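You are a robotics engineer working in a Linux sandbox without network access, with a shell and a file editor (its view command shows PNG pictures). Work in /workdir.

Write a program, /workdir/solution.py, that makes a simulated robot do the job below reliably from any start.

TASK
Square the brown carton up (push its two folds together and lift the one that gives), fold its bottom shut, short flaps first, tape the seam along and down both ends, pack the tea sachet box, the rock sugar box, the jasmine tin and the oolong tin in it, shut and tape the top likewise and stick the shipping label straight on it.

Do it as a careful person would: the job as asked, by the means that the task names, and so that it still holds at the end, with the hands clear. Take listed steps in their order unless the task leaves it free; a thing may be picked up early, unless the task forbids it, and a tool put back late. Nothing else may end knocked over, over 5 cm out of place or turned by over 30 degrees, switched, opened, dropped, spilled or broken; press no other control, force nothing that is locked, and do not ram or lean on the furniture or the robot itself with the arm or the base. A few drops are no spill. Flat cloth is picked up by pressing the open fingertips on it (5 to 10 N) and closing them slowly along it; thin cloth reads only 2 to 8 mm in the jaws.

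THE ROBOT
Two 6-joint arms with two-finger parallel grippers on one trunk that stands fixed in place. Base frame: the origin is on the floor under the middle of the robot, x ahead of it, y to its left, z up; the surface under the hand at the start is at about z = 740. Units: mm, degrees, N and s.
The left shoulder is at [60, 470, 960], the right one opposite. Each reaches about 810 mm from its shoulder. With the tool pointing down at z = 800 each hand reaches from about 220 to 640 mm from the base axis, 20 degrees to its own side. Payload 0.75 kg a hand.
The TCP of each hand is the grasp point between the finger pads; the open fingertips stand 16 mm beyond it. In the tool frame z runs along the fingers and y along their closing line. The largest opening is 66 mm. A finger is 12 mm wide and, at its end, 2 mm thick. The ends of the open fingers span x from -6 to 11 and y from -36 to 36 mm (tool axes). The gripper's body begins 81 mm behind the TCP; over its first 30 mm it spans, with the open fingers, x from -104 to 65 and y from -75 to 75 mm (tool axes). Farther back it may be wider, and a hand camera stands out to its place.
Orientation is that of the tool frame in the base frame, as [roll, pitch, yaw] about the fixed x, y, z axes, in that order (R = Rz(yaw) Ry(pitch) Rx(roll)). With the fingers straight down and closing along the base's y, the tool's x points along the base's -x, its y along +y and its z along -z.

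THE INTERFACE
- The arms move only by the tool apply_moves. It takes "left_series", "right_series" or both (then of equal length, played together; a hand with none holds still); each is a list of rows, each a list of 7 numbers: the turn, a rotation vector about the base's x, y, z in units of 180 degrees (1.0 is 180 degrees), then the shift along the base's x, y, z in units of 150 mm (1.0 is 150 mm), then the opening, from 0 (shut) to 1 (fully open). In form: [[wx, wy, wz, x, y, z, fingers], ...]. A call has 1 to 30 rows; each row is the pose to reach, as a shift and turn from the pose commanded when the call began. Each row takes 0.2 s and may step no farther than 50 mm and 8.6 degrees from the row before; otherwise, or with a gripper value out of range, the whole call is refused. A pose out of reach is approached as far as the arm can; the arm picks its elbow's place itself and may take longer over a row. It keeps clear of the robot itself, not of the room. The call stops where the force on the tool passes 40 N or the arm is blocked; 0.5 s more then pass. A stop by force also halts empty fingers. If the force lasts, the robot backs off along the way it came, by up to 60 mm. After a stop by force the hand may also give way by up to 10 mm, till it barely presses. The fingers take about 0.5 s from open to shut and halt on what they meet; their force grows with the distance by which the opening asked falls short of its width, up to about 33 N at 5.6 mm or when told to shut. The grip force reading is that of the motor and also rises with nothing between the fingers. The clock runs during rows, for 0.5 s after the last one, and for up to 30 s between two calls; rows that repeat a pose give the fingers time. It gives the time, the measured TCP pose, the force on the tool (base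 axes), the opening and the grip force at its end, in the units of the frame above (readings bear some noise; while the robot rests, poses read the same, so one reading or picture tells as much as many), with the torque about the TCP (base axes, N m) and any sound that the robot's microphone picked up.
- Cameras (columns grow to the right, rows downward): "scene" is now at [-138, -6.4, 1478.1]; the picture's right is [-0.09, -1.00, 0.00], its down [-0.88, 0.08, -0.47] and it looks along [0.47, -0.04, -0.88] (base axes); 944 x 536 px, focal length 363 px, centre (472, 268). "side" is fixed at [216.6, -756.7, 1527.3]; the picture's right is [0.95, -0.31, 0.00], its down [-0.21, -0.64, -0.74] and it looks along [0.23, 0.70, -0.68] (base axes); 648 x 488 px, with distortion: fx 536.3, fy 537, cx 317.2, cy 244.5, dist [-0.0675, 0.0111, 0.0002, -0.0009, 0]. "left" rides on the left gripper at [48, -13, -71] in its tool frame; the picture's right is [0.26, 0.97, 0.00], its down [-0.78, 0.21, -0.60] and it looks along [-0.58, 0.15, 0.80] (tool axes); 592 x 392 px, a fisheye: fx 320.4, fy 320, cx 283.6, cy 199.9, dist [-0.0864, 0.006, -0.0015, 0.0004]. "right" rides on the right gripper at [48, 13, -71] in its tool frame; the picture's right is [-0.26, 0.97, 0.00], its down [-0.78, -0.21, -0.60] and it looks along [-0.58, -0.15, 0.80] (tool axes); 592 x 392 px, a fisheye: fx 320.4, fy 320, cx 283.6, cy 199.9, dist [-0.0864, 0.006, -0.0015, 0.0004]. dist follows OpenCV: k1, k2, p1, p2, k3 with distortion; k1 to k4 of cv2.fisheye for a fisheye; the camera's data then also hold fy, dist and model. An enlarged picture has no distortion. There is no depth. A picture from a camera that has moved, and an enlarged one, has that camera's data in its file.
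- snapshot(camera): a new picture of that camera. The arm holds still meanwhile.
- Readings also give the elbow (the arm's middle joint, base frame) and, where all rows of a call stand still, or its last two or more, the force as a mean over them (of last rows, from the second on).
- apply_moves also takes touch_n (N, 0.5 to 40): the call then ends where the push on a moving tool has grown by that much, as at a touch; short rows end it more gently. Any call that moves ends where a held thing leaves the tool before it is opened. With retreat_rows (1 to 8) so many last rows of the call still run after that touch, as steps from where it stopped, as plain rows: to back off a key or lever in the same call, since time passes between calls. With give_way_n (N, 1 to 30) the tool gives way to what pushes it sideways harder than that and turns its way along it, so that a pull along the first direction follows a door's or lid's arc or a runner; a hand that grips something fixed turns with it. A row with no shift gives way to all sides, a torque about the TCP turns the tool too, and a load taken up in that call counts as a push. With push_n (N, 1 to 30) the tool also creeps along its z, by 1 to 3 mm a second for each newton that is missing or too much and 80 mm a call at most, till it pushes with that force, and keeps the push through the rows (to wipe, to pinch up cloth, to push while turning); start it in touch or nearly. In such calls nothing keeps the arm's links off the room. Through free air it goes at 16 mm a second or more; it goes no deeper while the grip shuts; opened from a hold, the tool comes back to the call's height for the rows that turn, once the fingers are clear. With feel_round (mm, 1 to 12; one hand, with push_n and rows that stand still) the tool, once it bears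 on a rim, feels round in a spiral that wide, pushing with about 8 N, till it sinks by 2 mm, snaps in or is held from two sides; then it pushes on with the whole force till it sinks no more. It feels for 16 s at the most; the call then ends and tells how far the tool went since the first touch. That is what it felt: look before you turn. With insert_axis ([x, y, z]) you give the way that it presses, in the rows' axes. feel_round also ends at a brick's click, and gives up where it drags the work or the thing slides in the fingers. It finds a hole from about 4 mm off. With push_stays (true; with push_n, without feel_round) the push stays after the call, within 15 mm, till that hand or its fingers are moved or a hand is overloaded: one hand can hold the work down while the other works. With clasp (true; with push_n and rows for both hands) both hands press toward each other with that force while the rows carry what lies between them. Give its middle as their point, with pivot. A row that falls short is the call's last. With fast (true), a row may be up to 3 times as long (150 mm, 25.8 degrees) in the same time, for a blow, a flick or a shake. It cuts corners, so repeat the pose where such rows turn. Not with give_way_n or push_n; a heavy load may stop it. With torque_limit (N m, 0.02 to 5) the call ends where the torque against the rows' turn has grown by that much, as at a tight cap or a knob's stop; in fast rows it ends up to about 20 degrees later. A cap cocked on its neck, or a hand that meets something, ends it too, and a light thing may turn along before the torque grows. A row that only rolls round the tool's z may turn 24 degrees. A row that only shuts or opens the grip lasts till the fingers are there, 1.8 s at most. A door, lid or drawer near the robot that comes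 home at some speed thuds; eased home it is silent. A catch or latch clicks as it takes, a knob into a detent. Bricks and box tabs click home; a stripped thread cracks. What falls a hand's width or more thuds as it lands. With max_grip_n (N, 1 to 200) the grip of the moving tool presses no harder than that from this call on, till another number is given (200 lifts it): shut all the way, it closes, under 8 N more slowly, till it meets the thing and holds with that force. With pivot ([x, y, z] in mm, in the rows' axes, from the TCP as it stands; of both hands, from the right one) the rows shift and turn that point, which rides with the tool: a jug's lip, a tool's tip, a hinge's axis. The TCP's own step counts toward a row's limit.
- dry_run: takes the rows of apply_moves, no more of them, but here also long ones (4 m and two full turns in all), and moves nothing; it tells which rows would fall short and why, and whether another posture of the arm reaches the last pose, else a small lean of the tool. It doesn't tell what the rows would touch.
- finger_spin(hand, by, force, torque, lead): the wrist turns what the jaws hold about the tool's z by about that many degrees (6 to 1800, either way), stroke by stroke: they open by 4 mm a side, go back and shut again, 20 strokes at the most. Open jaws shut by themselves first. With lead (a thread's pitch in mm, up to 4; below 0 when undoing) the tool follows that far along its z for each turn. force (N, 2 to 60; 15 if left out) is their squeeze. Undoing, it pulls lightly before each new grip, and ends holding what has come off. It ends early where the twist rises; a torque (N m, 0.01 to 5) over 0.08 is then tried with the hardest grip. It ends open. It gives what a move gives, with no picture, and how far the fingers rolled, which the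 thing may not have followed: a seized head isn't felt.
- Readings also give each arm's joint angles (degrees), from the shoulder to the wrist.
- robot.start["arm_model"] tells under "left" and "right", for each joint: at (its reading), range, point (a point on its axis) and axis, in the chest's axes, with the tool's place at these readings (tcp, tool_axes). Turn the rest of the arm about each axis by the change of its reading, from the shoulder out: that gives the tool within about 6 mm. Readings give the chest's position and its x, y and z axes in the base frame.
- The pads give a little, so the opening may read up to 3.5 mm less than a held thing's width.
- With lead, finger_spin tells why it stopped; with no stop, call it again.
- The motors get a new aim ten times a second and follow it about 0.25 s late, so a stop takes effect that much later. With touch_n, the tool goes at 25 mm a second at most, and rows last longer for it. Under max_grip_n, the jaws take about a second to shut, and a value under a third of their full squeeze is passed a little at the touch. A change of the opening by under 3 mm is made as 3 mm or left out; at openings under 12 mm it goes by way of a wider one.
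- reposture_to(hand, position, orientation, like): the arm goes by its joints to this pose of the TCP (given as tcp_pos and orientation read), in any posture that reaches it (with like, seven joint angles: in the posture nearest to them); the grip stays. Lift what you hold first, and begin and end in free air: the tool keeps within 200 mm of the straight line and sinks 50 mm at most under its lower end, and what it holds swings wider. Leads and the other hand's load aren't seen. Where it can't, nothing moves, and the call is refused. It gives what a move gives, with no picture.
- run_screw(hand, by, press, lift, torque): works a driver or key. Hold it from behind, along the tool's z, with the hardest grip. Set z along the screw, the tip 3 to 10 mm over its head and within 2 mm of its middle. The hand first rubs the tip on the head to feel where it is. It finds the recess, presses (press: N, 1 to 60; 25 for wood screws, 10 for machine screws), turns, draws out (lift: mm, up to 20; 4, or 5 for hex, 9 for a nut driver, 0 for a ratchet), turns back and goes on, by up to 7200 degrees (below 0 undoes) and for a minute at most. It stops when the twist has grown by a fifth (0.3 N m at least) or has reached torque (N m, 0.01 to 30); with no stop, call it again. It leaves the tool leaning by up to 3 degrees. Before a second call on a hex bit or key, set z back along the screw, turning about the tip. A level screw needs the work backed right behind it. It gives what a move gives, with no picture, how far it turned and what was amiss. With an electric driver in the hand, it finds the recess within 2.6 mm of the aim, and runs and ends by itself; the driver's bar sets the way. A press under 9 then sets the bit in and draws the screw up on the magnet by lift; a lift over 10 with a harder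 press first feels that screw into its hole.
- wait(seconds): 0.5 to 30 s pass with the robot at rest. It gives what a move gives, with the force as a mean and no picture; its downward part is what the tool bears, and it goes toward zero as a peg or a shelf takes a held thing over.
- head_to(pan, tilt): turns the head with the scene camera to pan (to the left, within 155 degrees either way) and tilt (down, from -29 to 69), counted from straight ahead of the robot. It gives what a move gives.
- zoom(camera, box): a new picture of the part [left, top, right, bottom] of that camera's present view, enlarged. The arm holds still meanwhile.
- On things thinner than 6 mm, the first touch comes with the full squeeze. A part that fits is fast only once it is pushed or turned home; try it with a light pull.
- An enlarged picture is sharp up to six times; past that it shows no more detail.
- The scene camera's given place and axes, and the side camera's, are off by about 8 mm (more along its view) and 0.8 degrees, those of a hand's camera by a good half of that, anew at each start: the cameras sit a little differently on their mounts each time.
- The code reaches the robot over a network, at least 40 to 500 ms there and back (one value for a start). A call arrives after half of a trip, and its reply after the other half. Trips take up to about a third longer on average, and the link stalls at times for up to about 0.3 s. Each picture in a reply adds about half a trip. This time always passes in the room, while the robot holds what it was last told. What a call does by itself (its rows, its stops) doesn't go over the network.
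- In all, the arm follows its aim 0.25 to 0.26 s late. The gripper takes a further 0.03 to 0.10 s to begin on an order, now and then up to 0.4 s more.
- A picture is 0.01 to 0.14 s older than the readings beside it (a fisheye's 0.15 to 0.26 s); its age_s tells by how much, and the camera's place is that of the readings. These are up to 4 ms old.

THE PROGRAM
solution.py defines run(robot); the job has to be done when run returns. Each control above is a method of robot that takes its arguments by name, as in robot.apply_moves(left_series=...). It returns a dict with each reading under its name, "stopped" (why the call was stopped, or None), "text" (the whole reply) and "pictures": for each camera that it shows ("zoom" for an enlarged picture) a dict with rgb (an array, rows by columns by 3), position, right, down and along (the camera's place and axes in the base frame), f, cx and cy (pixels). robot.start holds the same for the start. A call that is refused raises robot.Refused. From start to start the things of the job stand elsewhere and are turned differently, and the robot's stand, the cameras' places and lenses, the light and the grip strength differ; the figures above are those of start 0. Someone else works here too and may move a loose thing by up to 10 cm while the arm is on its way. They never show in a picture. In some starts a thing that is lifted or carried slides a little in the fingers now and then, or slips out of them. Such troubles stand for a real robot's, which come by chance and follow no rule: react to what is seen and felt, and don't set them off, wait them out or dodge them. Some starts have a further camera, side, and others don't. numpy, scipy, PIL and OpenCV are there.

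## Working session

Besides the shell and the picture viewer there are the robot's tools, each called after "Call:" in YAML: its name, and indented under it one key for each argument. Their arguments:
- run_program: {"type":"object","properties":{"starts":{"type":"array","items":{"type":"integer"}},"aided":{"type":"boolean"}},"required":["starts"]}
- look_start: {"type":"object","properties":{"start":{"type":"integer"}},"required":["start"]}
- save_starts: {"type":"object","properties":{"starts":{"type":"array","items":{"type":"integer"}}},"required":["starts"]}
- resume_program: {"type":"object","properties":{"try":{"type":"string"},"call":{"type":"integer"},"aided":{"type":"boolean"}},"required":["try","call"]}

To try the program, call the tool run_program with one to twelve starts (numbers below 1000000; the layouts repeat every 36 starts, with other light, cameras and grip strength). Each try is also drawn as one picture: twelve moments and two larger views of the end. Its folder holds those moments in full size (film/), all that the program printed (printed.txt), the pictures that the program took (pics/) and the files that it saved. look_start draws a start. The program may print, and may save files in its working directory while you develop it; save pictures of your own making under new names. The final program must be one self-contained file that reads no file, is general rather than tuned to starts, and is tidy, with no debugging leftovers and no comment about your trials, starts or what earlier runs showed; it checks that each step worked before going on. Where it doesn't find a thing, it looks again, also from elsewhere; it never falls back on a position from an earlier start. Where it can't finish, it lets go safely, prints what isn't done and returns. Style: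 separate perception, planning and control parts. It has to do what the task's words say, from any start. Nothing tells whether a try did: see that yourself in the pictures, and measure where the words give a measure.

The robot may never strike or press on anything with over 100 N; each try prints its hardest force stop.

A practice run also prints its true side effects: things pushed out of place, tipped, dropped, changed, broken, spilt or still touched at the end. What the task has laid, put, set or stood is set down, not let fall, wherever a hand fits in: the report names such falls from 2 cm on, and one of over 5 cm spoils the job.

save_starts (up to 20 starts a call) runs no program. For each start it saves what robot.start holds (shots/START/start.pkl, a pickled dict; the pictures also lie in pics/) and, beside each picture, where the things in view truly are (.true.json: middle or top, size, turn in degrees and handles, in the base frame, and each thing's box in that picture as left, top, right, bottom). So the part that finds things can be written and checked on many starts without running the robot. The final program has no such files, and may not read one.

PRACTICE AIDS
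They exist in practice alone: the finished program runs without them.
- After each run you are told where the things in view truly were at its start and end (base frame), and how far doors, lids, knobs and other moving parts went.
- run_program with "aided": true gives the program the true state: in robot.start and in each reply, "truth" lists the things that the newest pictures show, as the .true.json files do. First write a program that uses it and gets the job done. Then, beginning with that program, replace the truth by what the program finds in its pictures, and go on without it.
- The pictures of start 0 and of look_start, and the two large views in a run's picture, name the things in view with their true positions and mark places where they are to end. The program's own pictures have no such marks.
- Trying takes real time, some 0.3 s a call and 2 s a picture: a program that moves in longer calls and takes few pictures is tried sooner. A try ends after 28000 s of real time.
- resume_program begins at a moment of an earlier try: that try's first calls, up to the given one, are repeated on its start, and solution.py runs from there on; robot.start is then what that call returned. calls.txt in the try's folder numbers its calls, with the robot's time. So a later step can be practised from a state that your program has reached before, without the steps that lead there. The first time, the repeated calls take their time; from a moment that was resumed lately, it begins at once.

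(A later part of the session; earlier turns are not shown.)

```bash
cd /workdir && cat src/i_job.py
```

```text
# ======================================================================================
# The job: its steps
# ======================================================================================

WORK_PLACES = (345, 365, 325, 385), (-20, 0, -40, 20, -60, 45), (142, 135, 150)
SETTING = 3  # seconds for which a crease is held bent, so that it springs back less
FLIP_PLACES = (340, 320, 360, 300), (-20, 0, 20, 45), (90,)


class Job(Crew):
    """Each step first looks at how things stand, so that it can be tried again; it raises Trouble if it fails."""

    def __init__(self, robot):
        super().__init__(robot)
        self.held = {}  # for each hand that carries something, its name and how it lies in the tool
        self.packed = []

    def steps(self):
        return [('look the table over', self.survey), ('clear the goods out of the way', self.clear_table),
                ('square the carton up', self.square_up), ('stand it bottom up', self.stand_up),
                ('fold its bottom shut', self.shut_bottom), ('tape the bottom', self.tape),
                ('turn the carton upright', self.turn_over), ('open its top wide', self.splay),
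                ('pack the goods', self.pack), ('shut the top', self.shut_top), ('tape the top', self.tape),
                ('stick the label on', self.label), ('take the hands away', self.park)]

    def persist(self, step, tries=4):
        for left in reversed(range(tries)):
            try:
                return step()
            except Trouble:
                self.withdraw()
                if not left:
                    raise

    def withdraw(self):
        """Frees the hands after a mishap; only the tape gun stays in its hand."""
        for hand in HANDS:
            name = self.held.get(hand, [None])[0] if self.motion[hand].opening > 10 else None
            if name in GOODS:
                self.motion.feel(hand, -Z, 250, step=6)
            if name != GUN:
                self.held.pop(hand, None)
                self.loads.pop(hand, None)
                self.back_off(hand)

    def take(self, hand, name, held, balls):
        self.held[hand], self.loads[hand] = (name, held), balls

    def release(self, hand, opening):
        self.motion.grip(hand, opening, max_grip_n=200)
        self.held.pop(hand, None)
        self.loads.pop(hand, None)

    def check_width(self, hand, width, what, within=6):
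        if abs(self.motion[hand].opening - width) > within:
            raise Trouble(f'the {hand} hand does not hold the {what}')

    def check_arrival(self, *hands, within=10):
        if any(np.linalg.norm(self.motion[hand].miss()) > within for hand in hands):
            raise Trouble('a hand was held back')

    # ---- The goods

    def unpacked(self):
        return [name for name in GOODS if name not in self.packed]

    def pick_up(self, hand, name, held):
        grasp = holding(self.world[name], held, FULL_OPENING)
        self.motion.go(hand, raised(grasp, 45))
        self.motion.settle(hand)
        self.motion.go(hand, grasp, step=10, free=False)
        self.check_arrival(hand)
        self.motion.grip(hand, 0, max_grip_n=12)
        self.check_width(hand, width_in(held), name)
        self.take(hand, name, held, cover([held]))
        self.motion.shift(hand, Z * 62, step=15)

    def put_down(self, hand, goal):
        name, held = self.held[hand]
        self.motion.go(hand, raised(goal, 48))
        self.motion.go(hand, goal, step=8, free=False)
        self.check_width(hand, width_in(held), name)
        self.world[name] = Pose(self.motion[hand].p, goal.R).place(held)
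        self.release(hand, min(width_in(held) + 9, FULL_OPENING))
        self.motion.shift(hand, Z * 52, step=15)

    def stow(self, name):
        hand, held, target = self.approach(name, partial(removals, self.world, name),
                                           lambda option: [carrying(option[0], self.world[name], *option[1:])])
        self.pick_up(hand, name, held)
        end = raised(holding(target, held), 2)
        self.motion.go(hand, raised(end, 60), step=18)
        self.put_down(hand, end)
        self.world[name] = target

    def clear_table(self):
        """Brings the goods that are still to be packed to where they are handy but not in the way."""
        for _ in range(10):
            for name in self.take_stock(GUN, FEEDER, *self.unpacked()):
                self.locate(name)
            self.packed += [name for name in self.unpacked() if self.world.in_box(self.world[name].p)]
            astray = [name for name in self.unpacked() if not is_stowed(self.world[name], 12)]
            if not astray:
                return
            astray.sort(key=lambda name: -self.world[name].p[1])
            self.stow(next((name for name in astray if next(removals(self.world, name), None)), astray[0]))
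        raise Trouble('the goods are still in the way')

    # ---- Erecting the carton

    def square_up(self):
        self.clear_table()
        if is_flat(self.inspect(loose=20)):
            self.drag_into_place()
        if self.world[CARTON].opened < 78:
            self.approach(CARTON, lambda: [None], lambda _: each_hand(beside_folds(self.world[CARTON], 14, 60)))
            tube = self.world[CARTON]
            self.raise_fold(tube, *(self.push_folds(tube) if is_flat(tube) else self.meet_folds(tube)))
            if self.inspect(tube._replace(opened=85), loose=20).opened < 78:
                raise Trouble('the carton sprang back')

    def drag_into_place(self):
        place = choose(places(self.world[CARTON], (375, 395, 360), (0, -20, 20, 45, 70), (0, -10, 10, -20)),
                       squaring_ways, self.world.blocks(), 0.7)
        for _ in range(6):
            if stands_at(self.world[CARTON], place, 12):
                return
            option = self.approach(CARTON, lambda: itertools.product((13, 8, 5), (0, 25, -25, 50, -50)),
                                   lambda option: drag_ways(*drag(self.world[CARTON], place, *option)))
            stations, spread = drag(self.world[CARTON], place, *option)
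            self.motion.together(dragging(stations[0], spread, 15))
            self.motion.together(dragging(stations[0], spread), *[dragging(tube, spread, 0, 8) for tube in stations],
                                 step=10, turn=3, free=False)
            self.motion.together(dragging(stations[-1], spread), dragging(stations[-1], spread, 60), step=15)
            self.inspect(stations[-1], loose=0.1)
        raise Trouble('the flat carton does not come along')

    def push_folds(self, tube):
        """Pushes the folds together till the right one can be lifted. Returns the foot and the hinge for raising it."""
        motion, left = self.motion, tube.left
        motion.together(beside_folds(tube, 14, 15))
        table = {}
        for hand in HANDS:
            motion.feel(hand, -Z, 25)
            table[hand] = motion[hand].at(TOE)[2]
        tips = tube.folds()

        def pushing(force, gap=0, up=0):
            return {hand: at_fold(hand, tube, tips[hand] + left * OUTWARD[hand] * gap + Z * up,
                                  -left * OUTWARD[hand] * force - Z * 4 * (hand == LEFT and not up)) for hand in HANDS}

        for height in (6.5, 7.5, 5.5, 6.5, 8.5, 4.5):
            tips = {hand: at_height(tips[hand], table[hand] + height * (hand == RIGHT)) for hand in HANDS}
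            motion.together(pushing(0, 10, 12))
            motion.together(pushing(0, 10), step=4, free=False)
            motion.together(pushing(0, -6), step=4, free=False)
            tips = {hand: tip + left * (left @ (motion[hand].at(TOE) - tip)) for hand, tip in tips.items()}
            for force in (10, 20, 28):
                motion.together(pushing(force), free=False)
            hinge = tips[RIGHT] + left * 150
            motion.go(RIGHT, on_arc(tube, hinge, 16, left * 26), step=6, free=False)
            if (motion[LEFT].at(TOE) - motion[RIGHT].at(TOE)) @ left > 335:
                return motion[LEFT].at(TOE), hinge
            motion.go(RIGHT, on_arc(tube, hinge, 16), step=8, free=False)
            motion.together(pushing(0, 12, 20))
        raise Trouble('the folds do not give')

    def meet_folds(self, tube):
        self.motion.together(beside_folds(tube, 14, 10))
        self.motion.together(beside_folds(tube, 2, 6), step=6, free=False)
        return tube.at(112, 6), tube.at(-112, 8)

    def raise_fold(self, tube, foot, hinge):
        """Raises the right fold, and bends the walls on so far that they spring back to square."""
        motion, left = self.motion, tube.left
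        motion.together(*[raising_fold(tube, foot, hinge, angle) for angle in (24, 32, 45, 58, 70, 80) if angle > tube.opened],
                        step=8, free=False)
        motion.go(RIGHT, on_arc(tube, hinge, 90, left * 2 - Z * 11), step=8, free=False)
        motion.go(LEFT, motion.shifted(LEFT, left * 50 + Z * 5, force=NO_FORCE), step=6)
        motion.shift(LEFT, Z * 150 + left * 20)
        motion.go(RIGHT, *[on_arc(tube, hinge, angle, (left * cos(angle) - Z * sin(angle)) * 7 - Z * 4)
                           for angle in (105, 120, 135, 147)], step=8, free=False)
        motion.rest(SETTING)
        motion.go(RIGHT, *[on_arc(tube, hinge, angle, up=(147 - angle) * 0.15) for angle in (130, 115, 100, 85)], step=8, free=False)
        motion.shift(RIGHT, Z * 60)

    def stand_up(self):
        if isinstance(self.inspect(), Box):
            return
        self.square_up()
        ends = places(Box(0, 0, 90), (290, 310, 275), (0, -20, 20, 40), (90,))
        box = self.approach(CARTON, lambda: ends, lambda box: standing_ways(self.world[CARTON], box))
        motion, tube = self.motion, self.world[CARTON]
        poses = standing_up(tube, box)
        try:
            motion.together(pinching_ends(poses[0], 50, 68, 8))
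            motion.together(pinching_ends(poses[0], 50), step=12, free=False)
            motion.together(*[pinching_ends(poses[0], opening) for opening in (12, 0, 0)], free=False)
            for hand in HANDS:
                self.check_width(hand, BOARD, 'flap', 3)
            motion.together(*[pinching_ends(pose, 0) for pose in poses[1:]], step=16, turn=4.5, free=False)
            motion.together(*[pinching_ends(poses[-1], opening) for opening in (15, 40, 40)], free=False)
            motion.together(pinching_ends(poses[-1], 40, up=48), step=14)
        except Trouble:
            self.withdraw()
        if not isinstance(self.inspect(box, tube), Box):
            raise Trouble('the carton does not stand')

    # ---- Moving the standing carton

    def bring_box(self, ways_at, spots):
        """Brings the carton to where the ways that are to follow have room, unless they have it already."""
        blocks = self.world.blocks(CARTON, *self.packed)
        spots = places(self.world[CARTON]._replace(skew=0), *spots)
        if any(stands_at(self.world[CARTON], spot, 25) for spot in spots) and rate_all(ways_at(self.world[CARTON]), blocks) > 0.8:
            return
        place = choose(spots, ways_at, blocks, 0.85)
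        room = rate_all(ways_at(place), blocks)
        for share in (0.7, 0.5, 0.3, 0):
            box = self.world[CARTON]
            if stands_at(box, place, 45) and rate_all(ways_at(box), blocks) > share * room:
                return
            (self.slide_box if min(box.far, box.near) > 30 else self.lead_box)(place)
            self.inspect(box._replace(x=place.x, y=place.y, yaw=place.yaw))
        raise Trouble('the carton does not come along')

    def lead_box(self, place):
        """Leads the open carton by a flap, best by a short one, as that squares it further."""
        def way(option):
            hand, grip = option
            stations = shifts(self.world[CARTON], place)
            return Way(hand, [grip(stations[0], 40, 75), *[grip(box, 40) for box in stations], grip(stations[-1], 30, 65)])

        grips = [(RIGHT, steadying)] if self.world[CARTON].near < -25 else [
            (HANDS[flap % 2], partial(pinching_flap, flap, sign))
            for flap in (1, 0, 3, 2) for sign in (1, -1) if abs(self.world[CARTON].flaps[flap]) < 25]
        hand, goals, *_ = way(self.approach(CARTON, lambda: grips, lambda option: [way(option)], *self.packed))
        self.pinch(hand, *goals[:2])
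        self.motion.go(hand, *[raised(goal, 3)._replace(opening=0) for goal in goals[1:-1]], goals[-2]._replace(opening=0),
                       step=12, turn=4, free=False)
        self.motion.grip(hand, 30)
        self.motion.go(hand, goals[-1], step=12)

    def pinch(self, hand, before, at):
        self.motion.go(hand, before)
        self.motion.go(hand, at, step=12, free=False)
        self.check_arrival(hand)
        self.motion.go(hand, *[at._replace(opening=opening) for opening in (12, 0, 0)], free=False, max_grip_n=200)
        self.check_width(hand, BOARD, 'flap', 3)

    def slide_box(self, place):
        """Slides the shut carton between both hands."""
        self.approach(CARTON, lambda: [None], lambda _: sliding_ways(self.world[CARTON], place), *self.packed)
        motion, stations = self.motion, shifts(self.world[CARTON], place)
        motion.together(clasping(stations[0], 14, up=55))
        motion.together(clasping(stations[0], 14), step=14, free=False)
        self.check_arrival(*HANDS)
        motion.together(clasping(stations[0]), clasping(stations[0], 0, 6), step=5, free=False)
        motion.together(*[clasping(box, 0, 6, 4) for box in stations], clasping(place, 0, 6), step=14, turn=4, free=False)
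        motion.together(clasping(place), clasping(place, 25), clasping(place, 30, up=70), step=10)

    def turn_over(self):
        self.clear_table()
        if self.inspect().rim == UPRIGHT:
            return
        spots = (340, 320, 300, 280), (-20, 0, 20, 45, 70), (90,)
        end = choose(places(self.world[CARTON], *spots), lambda end: flipping_ways(end._replace(x=340, y=0), end),
                     self.world.blocks(CARTON), 0.85)
        self.bring_box(lambda box: flipping_ways(box, end), FLIP_PLACES)
        self.approach(CARTON, lambda: [None], lambda _: flipping_ways(self.world[CARTON], end))
        motion, start = self.motion, self.world[CARTON]
        try:
            motion.together(flipping(start, 90, 25, up=20), flipping(start, 90, 20))
            motion.settle(*HANDS)
            motion.together(flipping(start, 90), flipping(start, 90, 0, 8), step=5, free=False)
            motion.together(*turning_over(start, end, 8), flipping(end, -90, 0, 8), step=14, turn=5, free=False)
            motion.together(flipping(end, -90), flipping(end, -90, 25), step=6)
            motion.together(flipping(end, -90, 60, up=150))
        except Trouble:
            self.withdraw()
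        box = self.inspect(end.folded(0, 0, 0, 0)._replace(rim=UPRIGHT))
        if tape_shown(*self.close_pictures(CARTON), box._replace(rim=ON_FLAPS), 0):
            self.inspect(start._replace(x=box.x, y=box.y, yaw=box.yaw))
            raise Trouble('the carton was not turned over')
< truncated lines 287-291 >
...lf.world[CARTON]), *self.packed)
        motion, box = self.motion, self.world[CARTON]
        motion.together(*[at_short_flap(box, *station) for station in SHORT_START])
        deep = SHORT_OVERBEND if box.rim == ON_FLAPS else ()
        motion.together(*[at_short_flap(box, *station) for station in (*SHORT_FOLD, *deep)], step=8, free=False)
        motion.rest(SETTING)
        motion.together(*[at_short_flap(box, *station) for station in SHORT_LEAVE], step=12)
        box = self.inspect(box._replace(left=rest, right=rest), loose=(20, 20, 5, 5))
        if min(box.left, box.right) < rest - 25:
            raise Trouble('a short flap is not folded in')

    def shut_bottom(self):
        self.inspect(loose=15)
        self.bring_box(lambda box: taping_ways(box) + short_flap_ways(box) + long_flap_ways(box), WORK_PLACES)
        self.fold_short_flaps(88)
        self.approach(CARTON, lambda: [None], lambda _: long_flap_ways(self.world[CARTON]))
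        motion, box = self.motion, self.world[CARTON]
        motion.together(at_long_flaps(box, 0, 25))
        for angle in (15, 30, 45, 60, 75, 90, 100):
            motion.together(at_long_flaps(box, angle), step=8, free=False)
            self.check_arrival(*HANDS, within=18)
        motion.rest(SETTING)
        motion.together(*[at_long_flaps(box, *station) for station in LEAVING_FLAP], step=10)
        self.check_long_flaps(box, 53)

    def check_long_flaps(self, box, rest):
        box = self.inspect(box.folded(88, 88, rest, rest), loose=(1, 1, 20, 20))
        if min(box.far, box.near) < 33:
            raise Trouble('a long flap is not folded in')

    def splay(self):
        """Bends the long flaps outward, so that a hand fits between them."""
        self.inspect(loose=15)
        self.bring_box(splaying_ways, ((335, 350, 320), (10, -10, 30), (140, 132, 148)))
        self.approach(CARTON, lambda: [None], lambda _: splaying_ways(self.world[CARTON]))
        box = self.world[CARTON]
        ways = {way.hand: way.goals for way in splaying_ways(box)}
        self.motion.move({hand: goals[:2] for hand, goals in ways.items()}, step=12)
        self.motion.move({hand: goals[2:] for hand, goals in ways.items()}, step=9)
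        box = self.inspect(box._replace(far=-48, near=-48), loose=(5, 5, 20, 20))
        if max(box.far, box.near) > -35:
            raise Trouble('a long flap is not bent out')

    def pack(self):
        self.inspect()
        self.clear_table()
        self.bring_box(packing_ways, ((335, 350, 320), (35, 20, 50), (140, 132, 148)))
        self.approach(CARTON, lambda: [None], lambda _: packing_ways(self.world[CARTON])[:1], *self.packed)
        self.pinch(RIGHT, steadying(self.world[CARTON], 50, 76), steadying(self.world[CARTON], 50))
        self.loads[RIGHT] = NO_BALLS
        self.locate(CARTON, loose=3)
        for name in self.unpacked():
            self.put_in(name, BERTHS[name])
        self.release(RIGHT, 40)
        self.motion.go(RIGHT, backed(self.motion[RIGHT].goal, 70), step=14)

    def put_in(self, name, berth):
        motion, box = self.motion, self.world[CARTON]
        held = self.approach(name, lambda: grasps(self.world[name], [berth.lean]),
                             lambda held: [picking(LEFT, self.world[name], held)._replace(bend=1)])
        self.pick_up(LEFT, name, held)
        goals = setting_in(box, held, berth)
        self.begin([Way(LEFT, goals, bend=1)], CARTON, *GOODS)
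        motion.go(LEFT, goals[1], step=18)
        motion.settle(LEFT)
        self.put_down(LEFT, goals[-1])
        self.packed.append(name)
        if berth.shoved:
            motion.go(LEFT, *shoving(box, berth.shoved), step=9, free=False)
            self.world[name] = self.world[name]._replace(p=at_height(box.at(np.sign(berth.shoved) * 82), self.world[name].p[2]))
        motion.go(LEFT, goals[1]._replace(opening=None), goals[0]._replace(opening=None), step=18)

    def shut_top(self):
        """The short flaps spring up, so the right hand's rail holds them down till the far long flap is over them."""
        self.inspect(loose=15)
        self.bring_box(lambda box: shutting_ways(box) + short_flap_ways(box), WORK_PLACES)
        self.fold_short_flaps(58)
        self.approach(CARTON, lambda: [None], lambda _: shutting_ways(self.world[CARTON]), *self.packed)
        motion, box = self.motion, self.world[CARTON]
        motion.go(LEFT, far_flap(box, box.far, 32))
        motion.go(RIGHT, railing(box, 105))
        motion.settle(RIGHT)
        motion.go(RIGHT, railing(box, 50), railing(box, 25, 3), railing(box, 15, 5), railing(box, 4, 7), step=8, free=False)
        motion.go(LEFT, *[far_flap(box, angle) for angle in np.linspace(box.far, 50, 5)], step=10, free=False)
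        self.check_arrival(LEFT, within=18)
        motion.go(RIGHT, railing(box, 15, back=5), railing(box, 50, back=35), railing(box, 80, back=110), step=10)
        motion.go(LEFT, far_flap(box, 70), far_flap(box, 90, force=10), step=10, free=False)
        self.check_arrival(LEFT, within=18)
        self.world[CARTON] = box.folded(88, 88, 90, box.near)
        self.begin(shutting_ways(box)[2:], CARTON, *self.packed)
        motion.go(RIGHT, near_flap(box, box.near, 35))
        motion.go(RIGHT, *[near_flap(box, angle) for angle in np.linspace(box.near, 70, 6)], near_flap(box, 90, force=10),
                  step=10, free=False)
        self.check_arrival(RIGHT, within=18)
        motion.together(*[{LEFT: far_flap(box, *station), RIGHT: near_flap(box, *station)} for station in LEAVING_FLAP], step=10)
        self.check_long_flaps(box, 47)

    # ---- The tape

    def take_gun(self):
        options = list(itertools.product((10, 16, 6), (-45, -25, -65)))
        option = self.approach(GUN, lambda: options, lambda option: [fetching(self.world[GUN], *option)])
        motion, goals = self.motion, fetching(self.world[GUN], *option).goals
        for goal in goals[1:3]:
            motion.go(RIGHT, goal, step=12)
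            motion.settle(RIGHT)
        self.check_arrival(RIGHT)
        motion.go(RIGHT, *[goals[2]._replace(opening=opening) for opening in (25, 0, 0)], free=False, max_grip_n=200)
        self.check_width(RIGHT, 22, GUN, 4)
        self.take(RIGHT, GUN, GUN_HELD, gun_balls(GUN_HELD))
        motion.go(RIGHT, *goals[3:], step=15, free=False)

    def gauge_gun(self):
        """Looks how the gun lies in the hand, as it can slide and turn there."""
        arm, held = self.motion[RIGHT], self.held[RIGHT][1]
        self.check_width(RIGHT, 22, GUN, 5)
        tool = Pose(arm.p, arm.R)
        pictures = self.sight.pictures(tool.at(*held.p), 190, [RIGHT])
        held = find_gun_in_hand(pictures, tool, held, self.world.blocks(GUN)) or held
        self.take(RIGHT, GUN, held, gun_balls(held))
        return held

    def roll(self, box, stations, normal, force, sunk=0):
        """Runs the roller along a face and presses on it, making up for the tape's drag and the grip's give."""
        arm = self.motion[RIGHT]
        for station in stations:
            goal = rolling(box, self.held[RIGHT][1], *station)
            for _ in range(3):
                self.motion.go(RIGHT, goal._replace(p=goal.p - normal * sunk, force=-normal * force),
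                               step=6, turn=3.5, free=False)
                miss = arm.miss(goal.point)
                sunk = np.clip(sunk + 0.7 * miss @ normal, -8, 18)
                arm.steer(0.7 * (miss - normal * (miss @ normal)))
                if np.linalg.norm(miss) < 7:
                    break
            if np.linalg.norm(miss - normal * (miss @ normal)) > 12:
                raise Trouble('the tape gun is held back')
        return sunk

    def swing_gun(self, box, stations, trim=None):
        """Takes the roller through the air; of what was steered since the trim was taken, only the sideways part stays."""
        arm = self.motion[RIGHT]
        if trim is not None:
            arm.steer(trim - arm.trim[0] + box.across * ((arm.trim[0] - trim) @ box.across))
        self.motion.go(RIGHT, *[rolling(box, self.held[RIGHT][1], *station) for station in stations],
                       step=8, turn=4, free=False)

    def tape(self):
        motion = self.motion
        self.inspect(loose=(1, 1, 15, 15))
        if RIGHT not in self.held:
            self.bring_box(taping_ways, WORK_PLACES)
            self.take_gun()
        held = self.gauge_gun()
        self.approach(CARTON, lambda: [None], lambda _: taping_ways(self.world[CARTON], held), GUN, *self.packed)
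        box = self.world[CARTON]
        motion.go(LEFT, astride(box, 75))
        motion.settle(LEFT)
        self.loads[LEFT] = NO_BALLS
        motion.go(LEFT, *[astride(box, *station) for station in ((45,), (32, 64, 5), (15, 56, 12), (0, 52, 12))], step=8, free=False)
        self.check_arrival(LEFT, within=12)
        self.world[CARTON] = box.folded(90, 90, 90, 90)
        box = self.locate(CARTON)
        self.run_tape(box)
        motion.go(LEFT, motion.shifted(LEFT, Z * 70, force=NO_FORCE), step=10)
        del self.loads[LEFT]
        self.begin([Way(RIGHT, [rolling(box, self.held[RIGHT][1], -250, 110, 100)], bend=-1)], GUN)
        self.lay_gun_down()
        self.check_tape()

    def check_tape(self):
        box = self.inspect(loose=(1, 1, 15, 15))
        near, = self.close_pictures(CARTON)
        if min(box.far, box.near) < 80 or not tape_shown(near, box, 0):
            raise Trouble('the tape does not hold the seam')
        options = itertools.product((35, 50), (0, 25, -25, 45), (0, 90, -90, 180))
        option = choose(options, lambda option: [Way(RIGHT, [viewing_end(box, *option)] * 2)], self.world.blocks())
        self.begin([Way(RIGHT, [viewing_end(box, *option)] * 2)])
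        far = self.sight.picture(self.sight.shot(RIGHT))
        if not (tape_shown(near, box, 1) and tape_shown(far, box, -1)):
            raise Trouble('the tape does not run down both ends')

    def run_tape(self, box):
        """Up one end, along the seam and down the other end, where the tape is cut."""
        motion = self.motion
        motion.go(RIGHT, *[rolling(box, self.held[RIGHT][1], *station) for station in BEFORE_END[:2]])
        self.gauge_gun()
        motion.go(RIGHT, rolling(box, self.held[RIGHT][1], *BEFORE_END[2]))
        motion.settle(RIGHT, within=2)
        trim = motion[RIGHT].trim[0]
        self.start_tape(box)
        self.swing_gun(box, OVER_EDGE, trim)
        self.gauge_gun()
        sunk = self.roll(box, FIRST_HALF, Z, 7)
        motion.go(LEFT, motion.shifted(LEFT, Z * 45, force=NO_FORCE), step=10)
        motion.go(LEFT, motion.shifted(LEFT, box.across * 110 + Z * 10), beside_tape(box, 40))
        motion.go(LEFT, beside_tape(box, 2), beside_tape(box, 0, 12), step=8, free=False)
        self.roll(box, SECOND_HALF, Z, 7, sunk)
        self.swing_gun(box, OFF_EDGE, trim)
        self.roll(box, OFF_EDGE[-1:], NO_FORCE, 0)
        sunk = self.roll(box, down_end(box), box.along, 6)
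        motion.sounds.clear()
        for cut in CUTS:
            sunk = self.roll(box, [cut], box.along, 4, sunk)
            if 'snap' in motion.sounds:
                break
        self.swing_gun(box, AFTER_END[:1], trim)
        motion.go(RIGHT, *[rolling(box, self.held[RIGHT][1], *station) for station in AFTER_END[1:]])

    def start_tape(self, box):
        """Rolls up the first end, harder each time, till the tape is heard to come off its roll."""
        for force in (4, 5.5, 7):
            self.motion.sounds.clear()
            self.roll(box, UP_END, -box.along, force)
            if 'rip' in self.motion.sounds:
                return
            self.swing_gun(box, [(-138, -10, 140), BEFORE_END[2]])
        raise Trouble('the tape does not stick')

    def lay_gun_down(self):
        motion, place, held = self.motion, self.world[GUN], self.gauge_gun()

        def way(option):
            turn, lean, spin = option
            goals = raising(place._replace(R=rot(Z, turn) @ place.R), held, lean, spin, 0)[::-1]
            return Way(RIGHT, goals + [raised(goals[-1], 75)._replace(opening=50)], gun_balls(held), -1)

        options = itertools.product((0, 8, -8), (16, 10), (-45, -25, -65))
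        goals = way(option := choose(options, lambda option: [way(option)], self.world.blocks(GUN))).goals
        self.begin([way(option)], GUN)
        motion.settle(RIGHT)
        motion.go(RIGHT, *goals[1:-1], step=15, free=False)
        motion.grip(RIGHT, 30)
        self.release(RIGHT, 50)
        motion.go(RIGHT, goals[-1], step=20)
        self.locate(GUN, [RIGHT])

    # ---- The label

    def label(self):
        motion, box = self.motion, self.inspect(loose=0.1)
        roll = self.approach(FEEDER, lambda: (1, -1), lambda roll: label_ways(self.world[FEEDER], box, roll), CARTON, *self.packed)
        at = partial(at_feeder, self.world[FEEDER], roll)
        motion.go(RIGHT, at(-25, 3, 30))
        motion.settle(RIGHT)
        motion.go(RIGHT, at(17, -3, 30), step=10)
        motion.settle(RIGHT)
        motion.go(RIGHT, *[at(17, -3, opening) for opening in (12, 0, 0)], free=False, max_grip_n=200)
        motion.go(RIGHT, at(10, 15, 0), at(0, 60, 0), at(-20, 130, 0), step=8, free=False)
        self.loads[RIGHT] = vec((0, 0, 45, 40), (0, 0, 90, 40))
        self.begin(label_ways(self.world[FEEDER], box, roll)[1:], CARTON, *self.packed)
        box = self.locate(CARTON)
        motion.go(RIGHT, laying(box, roll, *LAYING[0]))
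        motion.settle(RIGHT)
        motion.go(RIGHT, *[laying(box, roll, *station) for station in LAYING[1:]], step=6, free=False)
        self.begin([Way(LEFT, [dabbing(box, 40, 0, 100), dabbing(box, 40, 0, 0), dabbing(box, -50, 0, 0)])], CARTON, *self.packed)
        self.dab(box, 40, 0)
        self.dab(box, 0, 0, stay=True)
        self.release(RIGHT, 10)
        motion.go(RIGHT, laying(box, roll, -55, 8, 10), laying(box, roll, -75, 12, 10), step=5, free=False)
        motion.go(RIGHT, laying(box, roll, -130, 60, 10))
        self.park(RIGHT)
        for along, across in ((-25, 0), (-48, 22), (-48, -22), (0, -22), (45, -22), (45, 22), (0, 22)):
            self.dab(box, along, across)
        motion.shift(LEFT, Z * 80, free=False)
        self.inspect(loose=0.1)

    def dab(self, box, along, across, stay=False):
        self.motion.go(LEFT, self.motion[LEFT].goal._replace(force=NO_FORCE), raised(self.motion[LEFT].goal, 14)._replace(force=NO_FORCE),
                       dabbing(box, along, across, 14))
        self.motion.go(LEFT, dabbing(box, along, across, 2), dabbing(box, along, across, 0, 6), step=6, free=False)


def run(robot):
    job = Job(robot)
    steps = job.steps()
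    for index, (_, step) in enumerate(steps):
        try:
            job.persist(step)
        except Trouble as trouble:
            print(f'Stopped, as {trouble}. Not done: ' + '; '.join(name for name, _ in steps[index:]))
            return
    print('The carton is packed, taped and labelled.')
```

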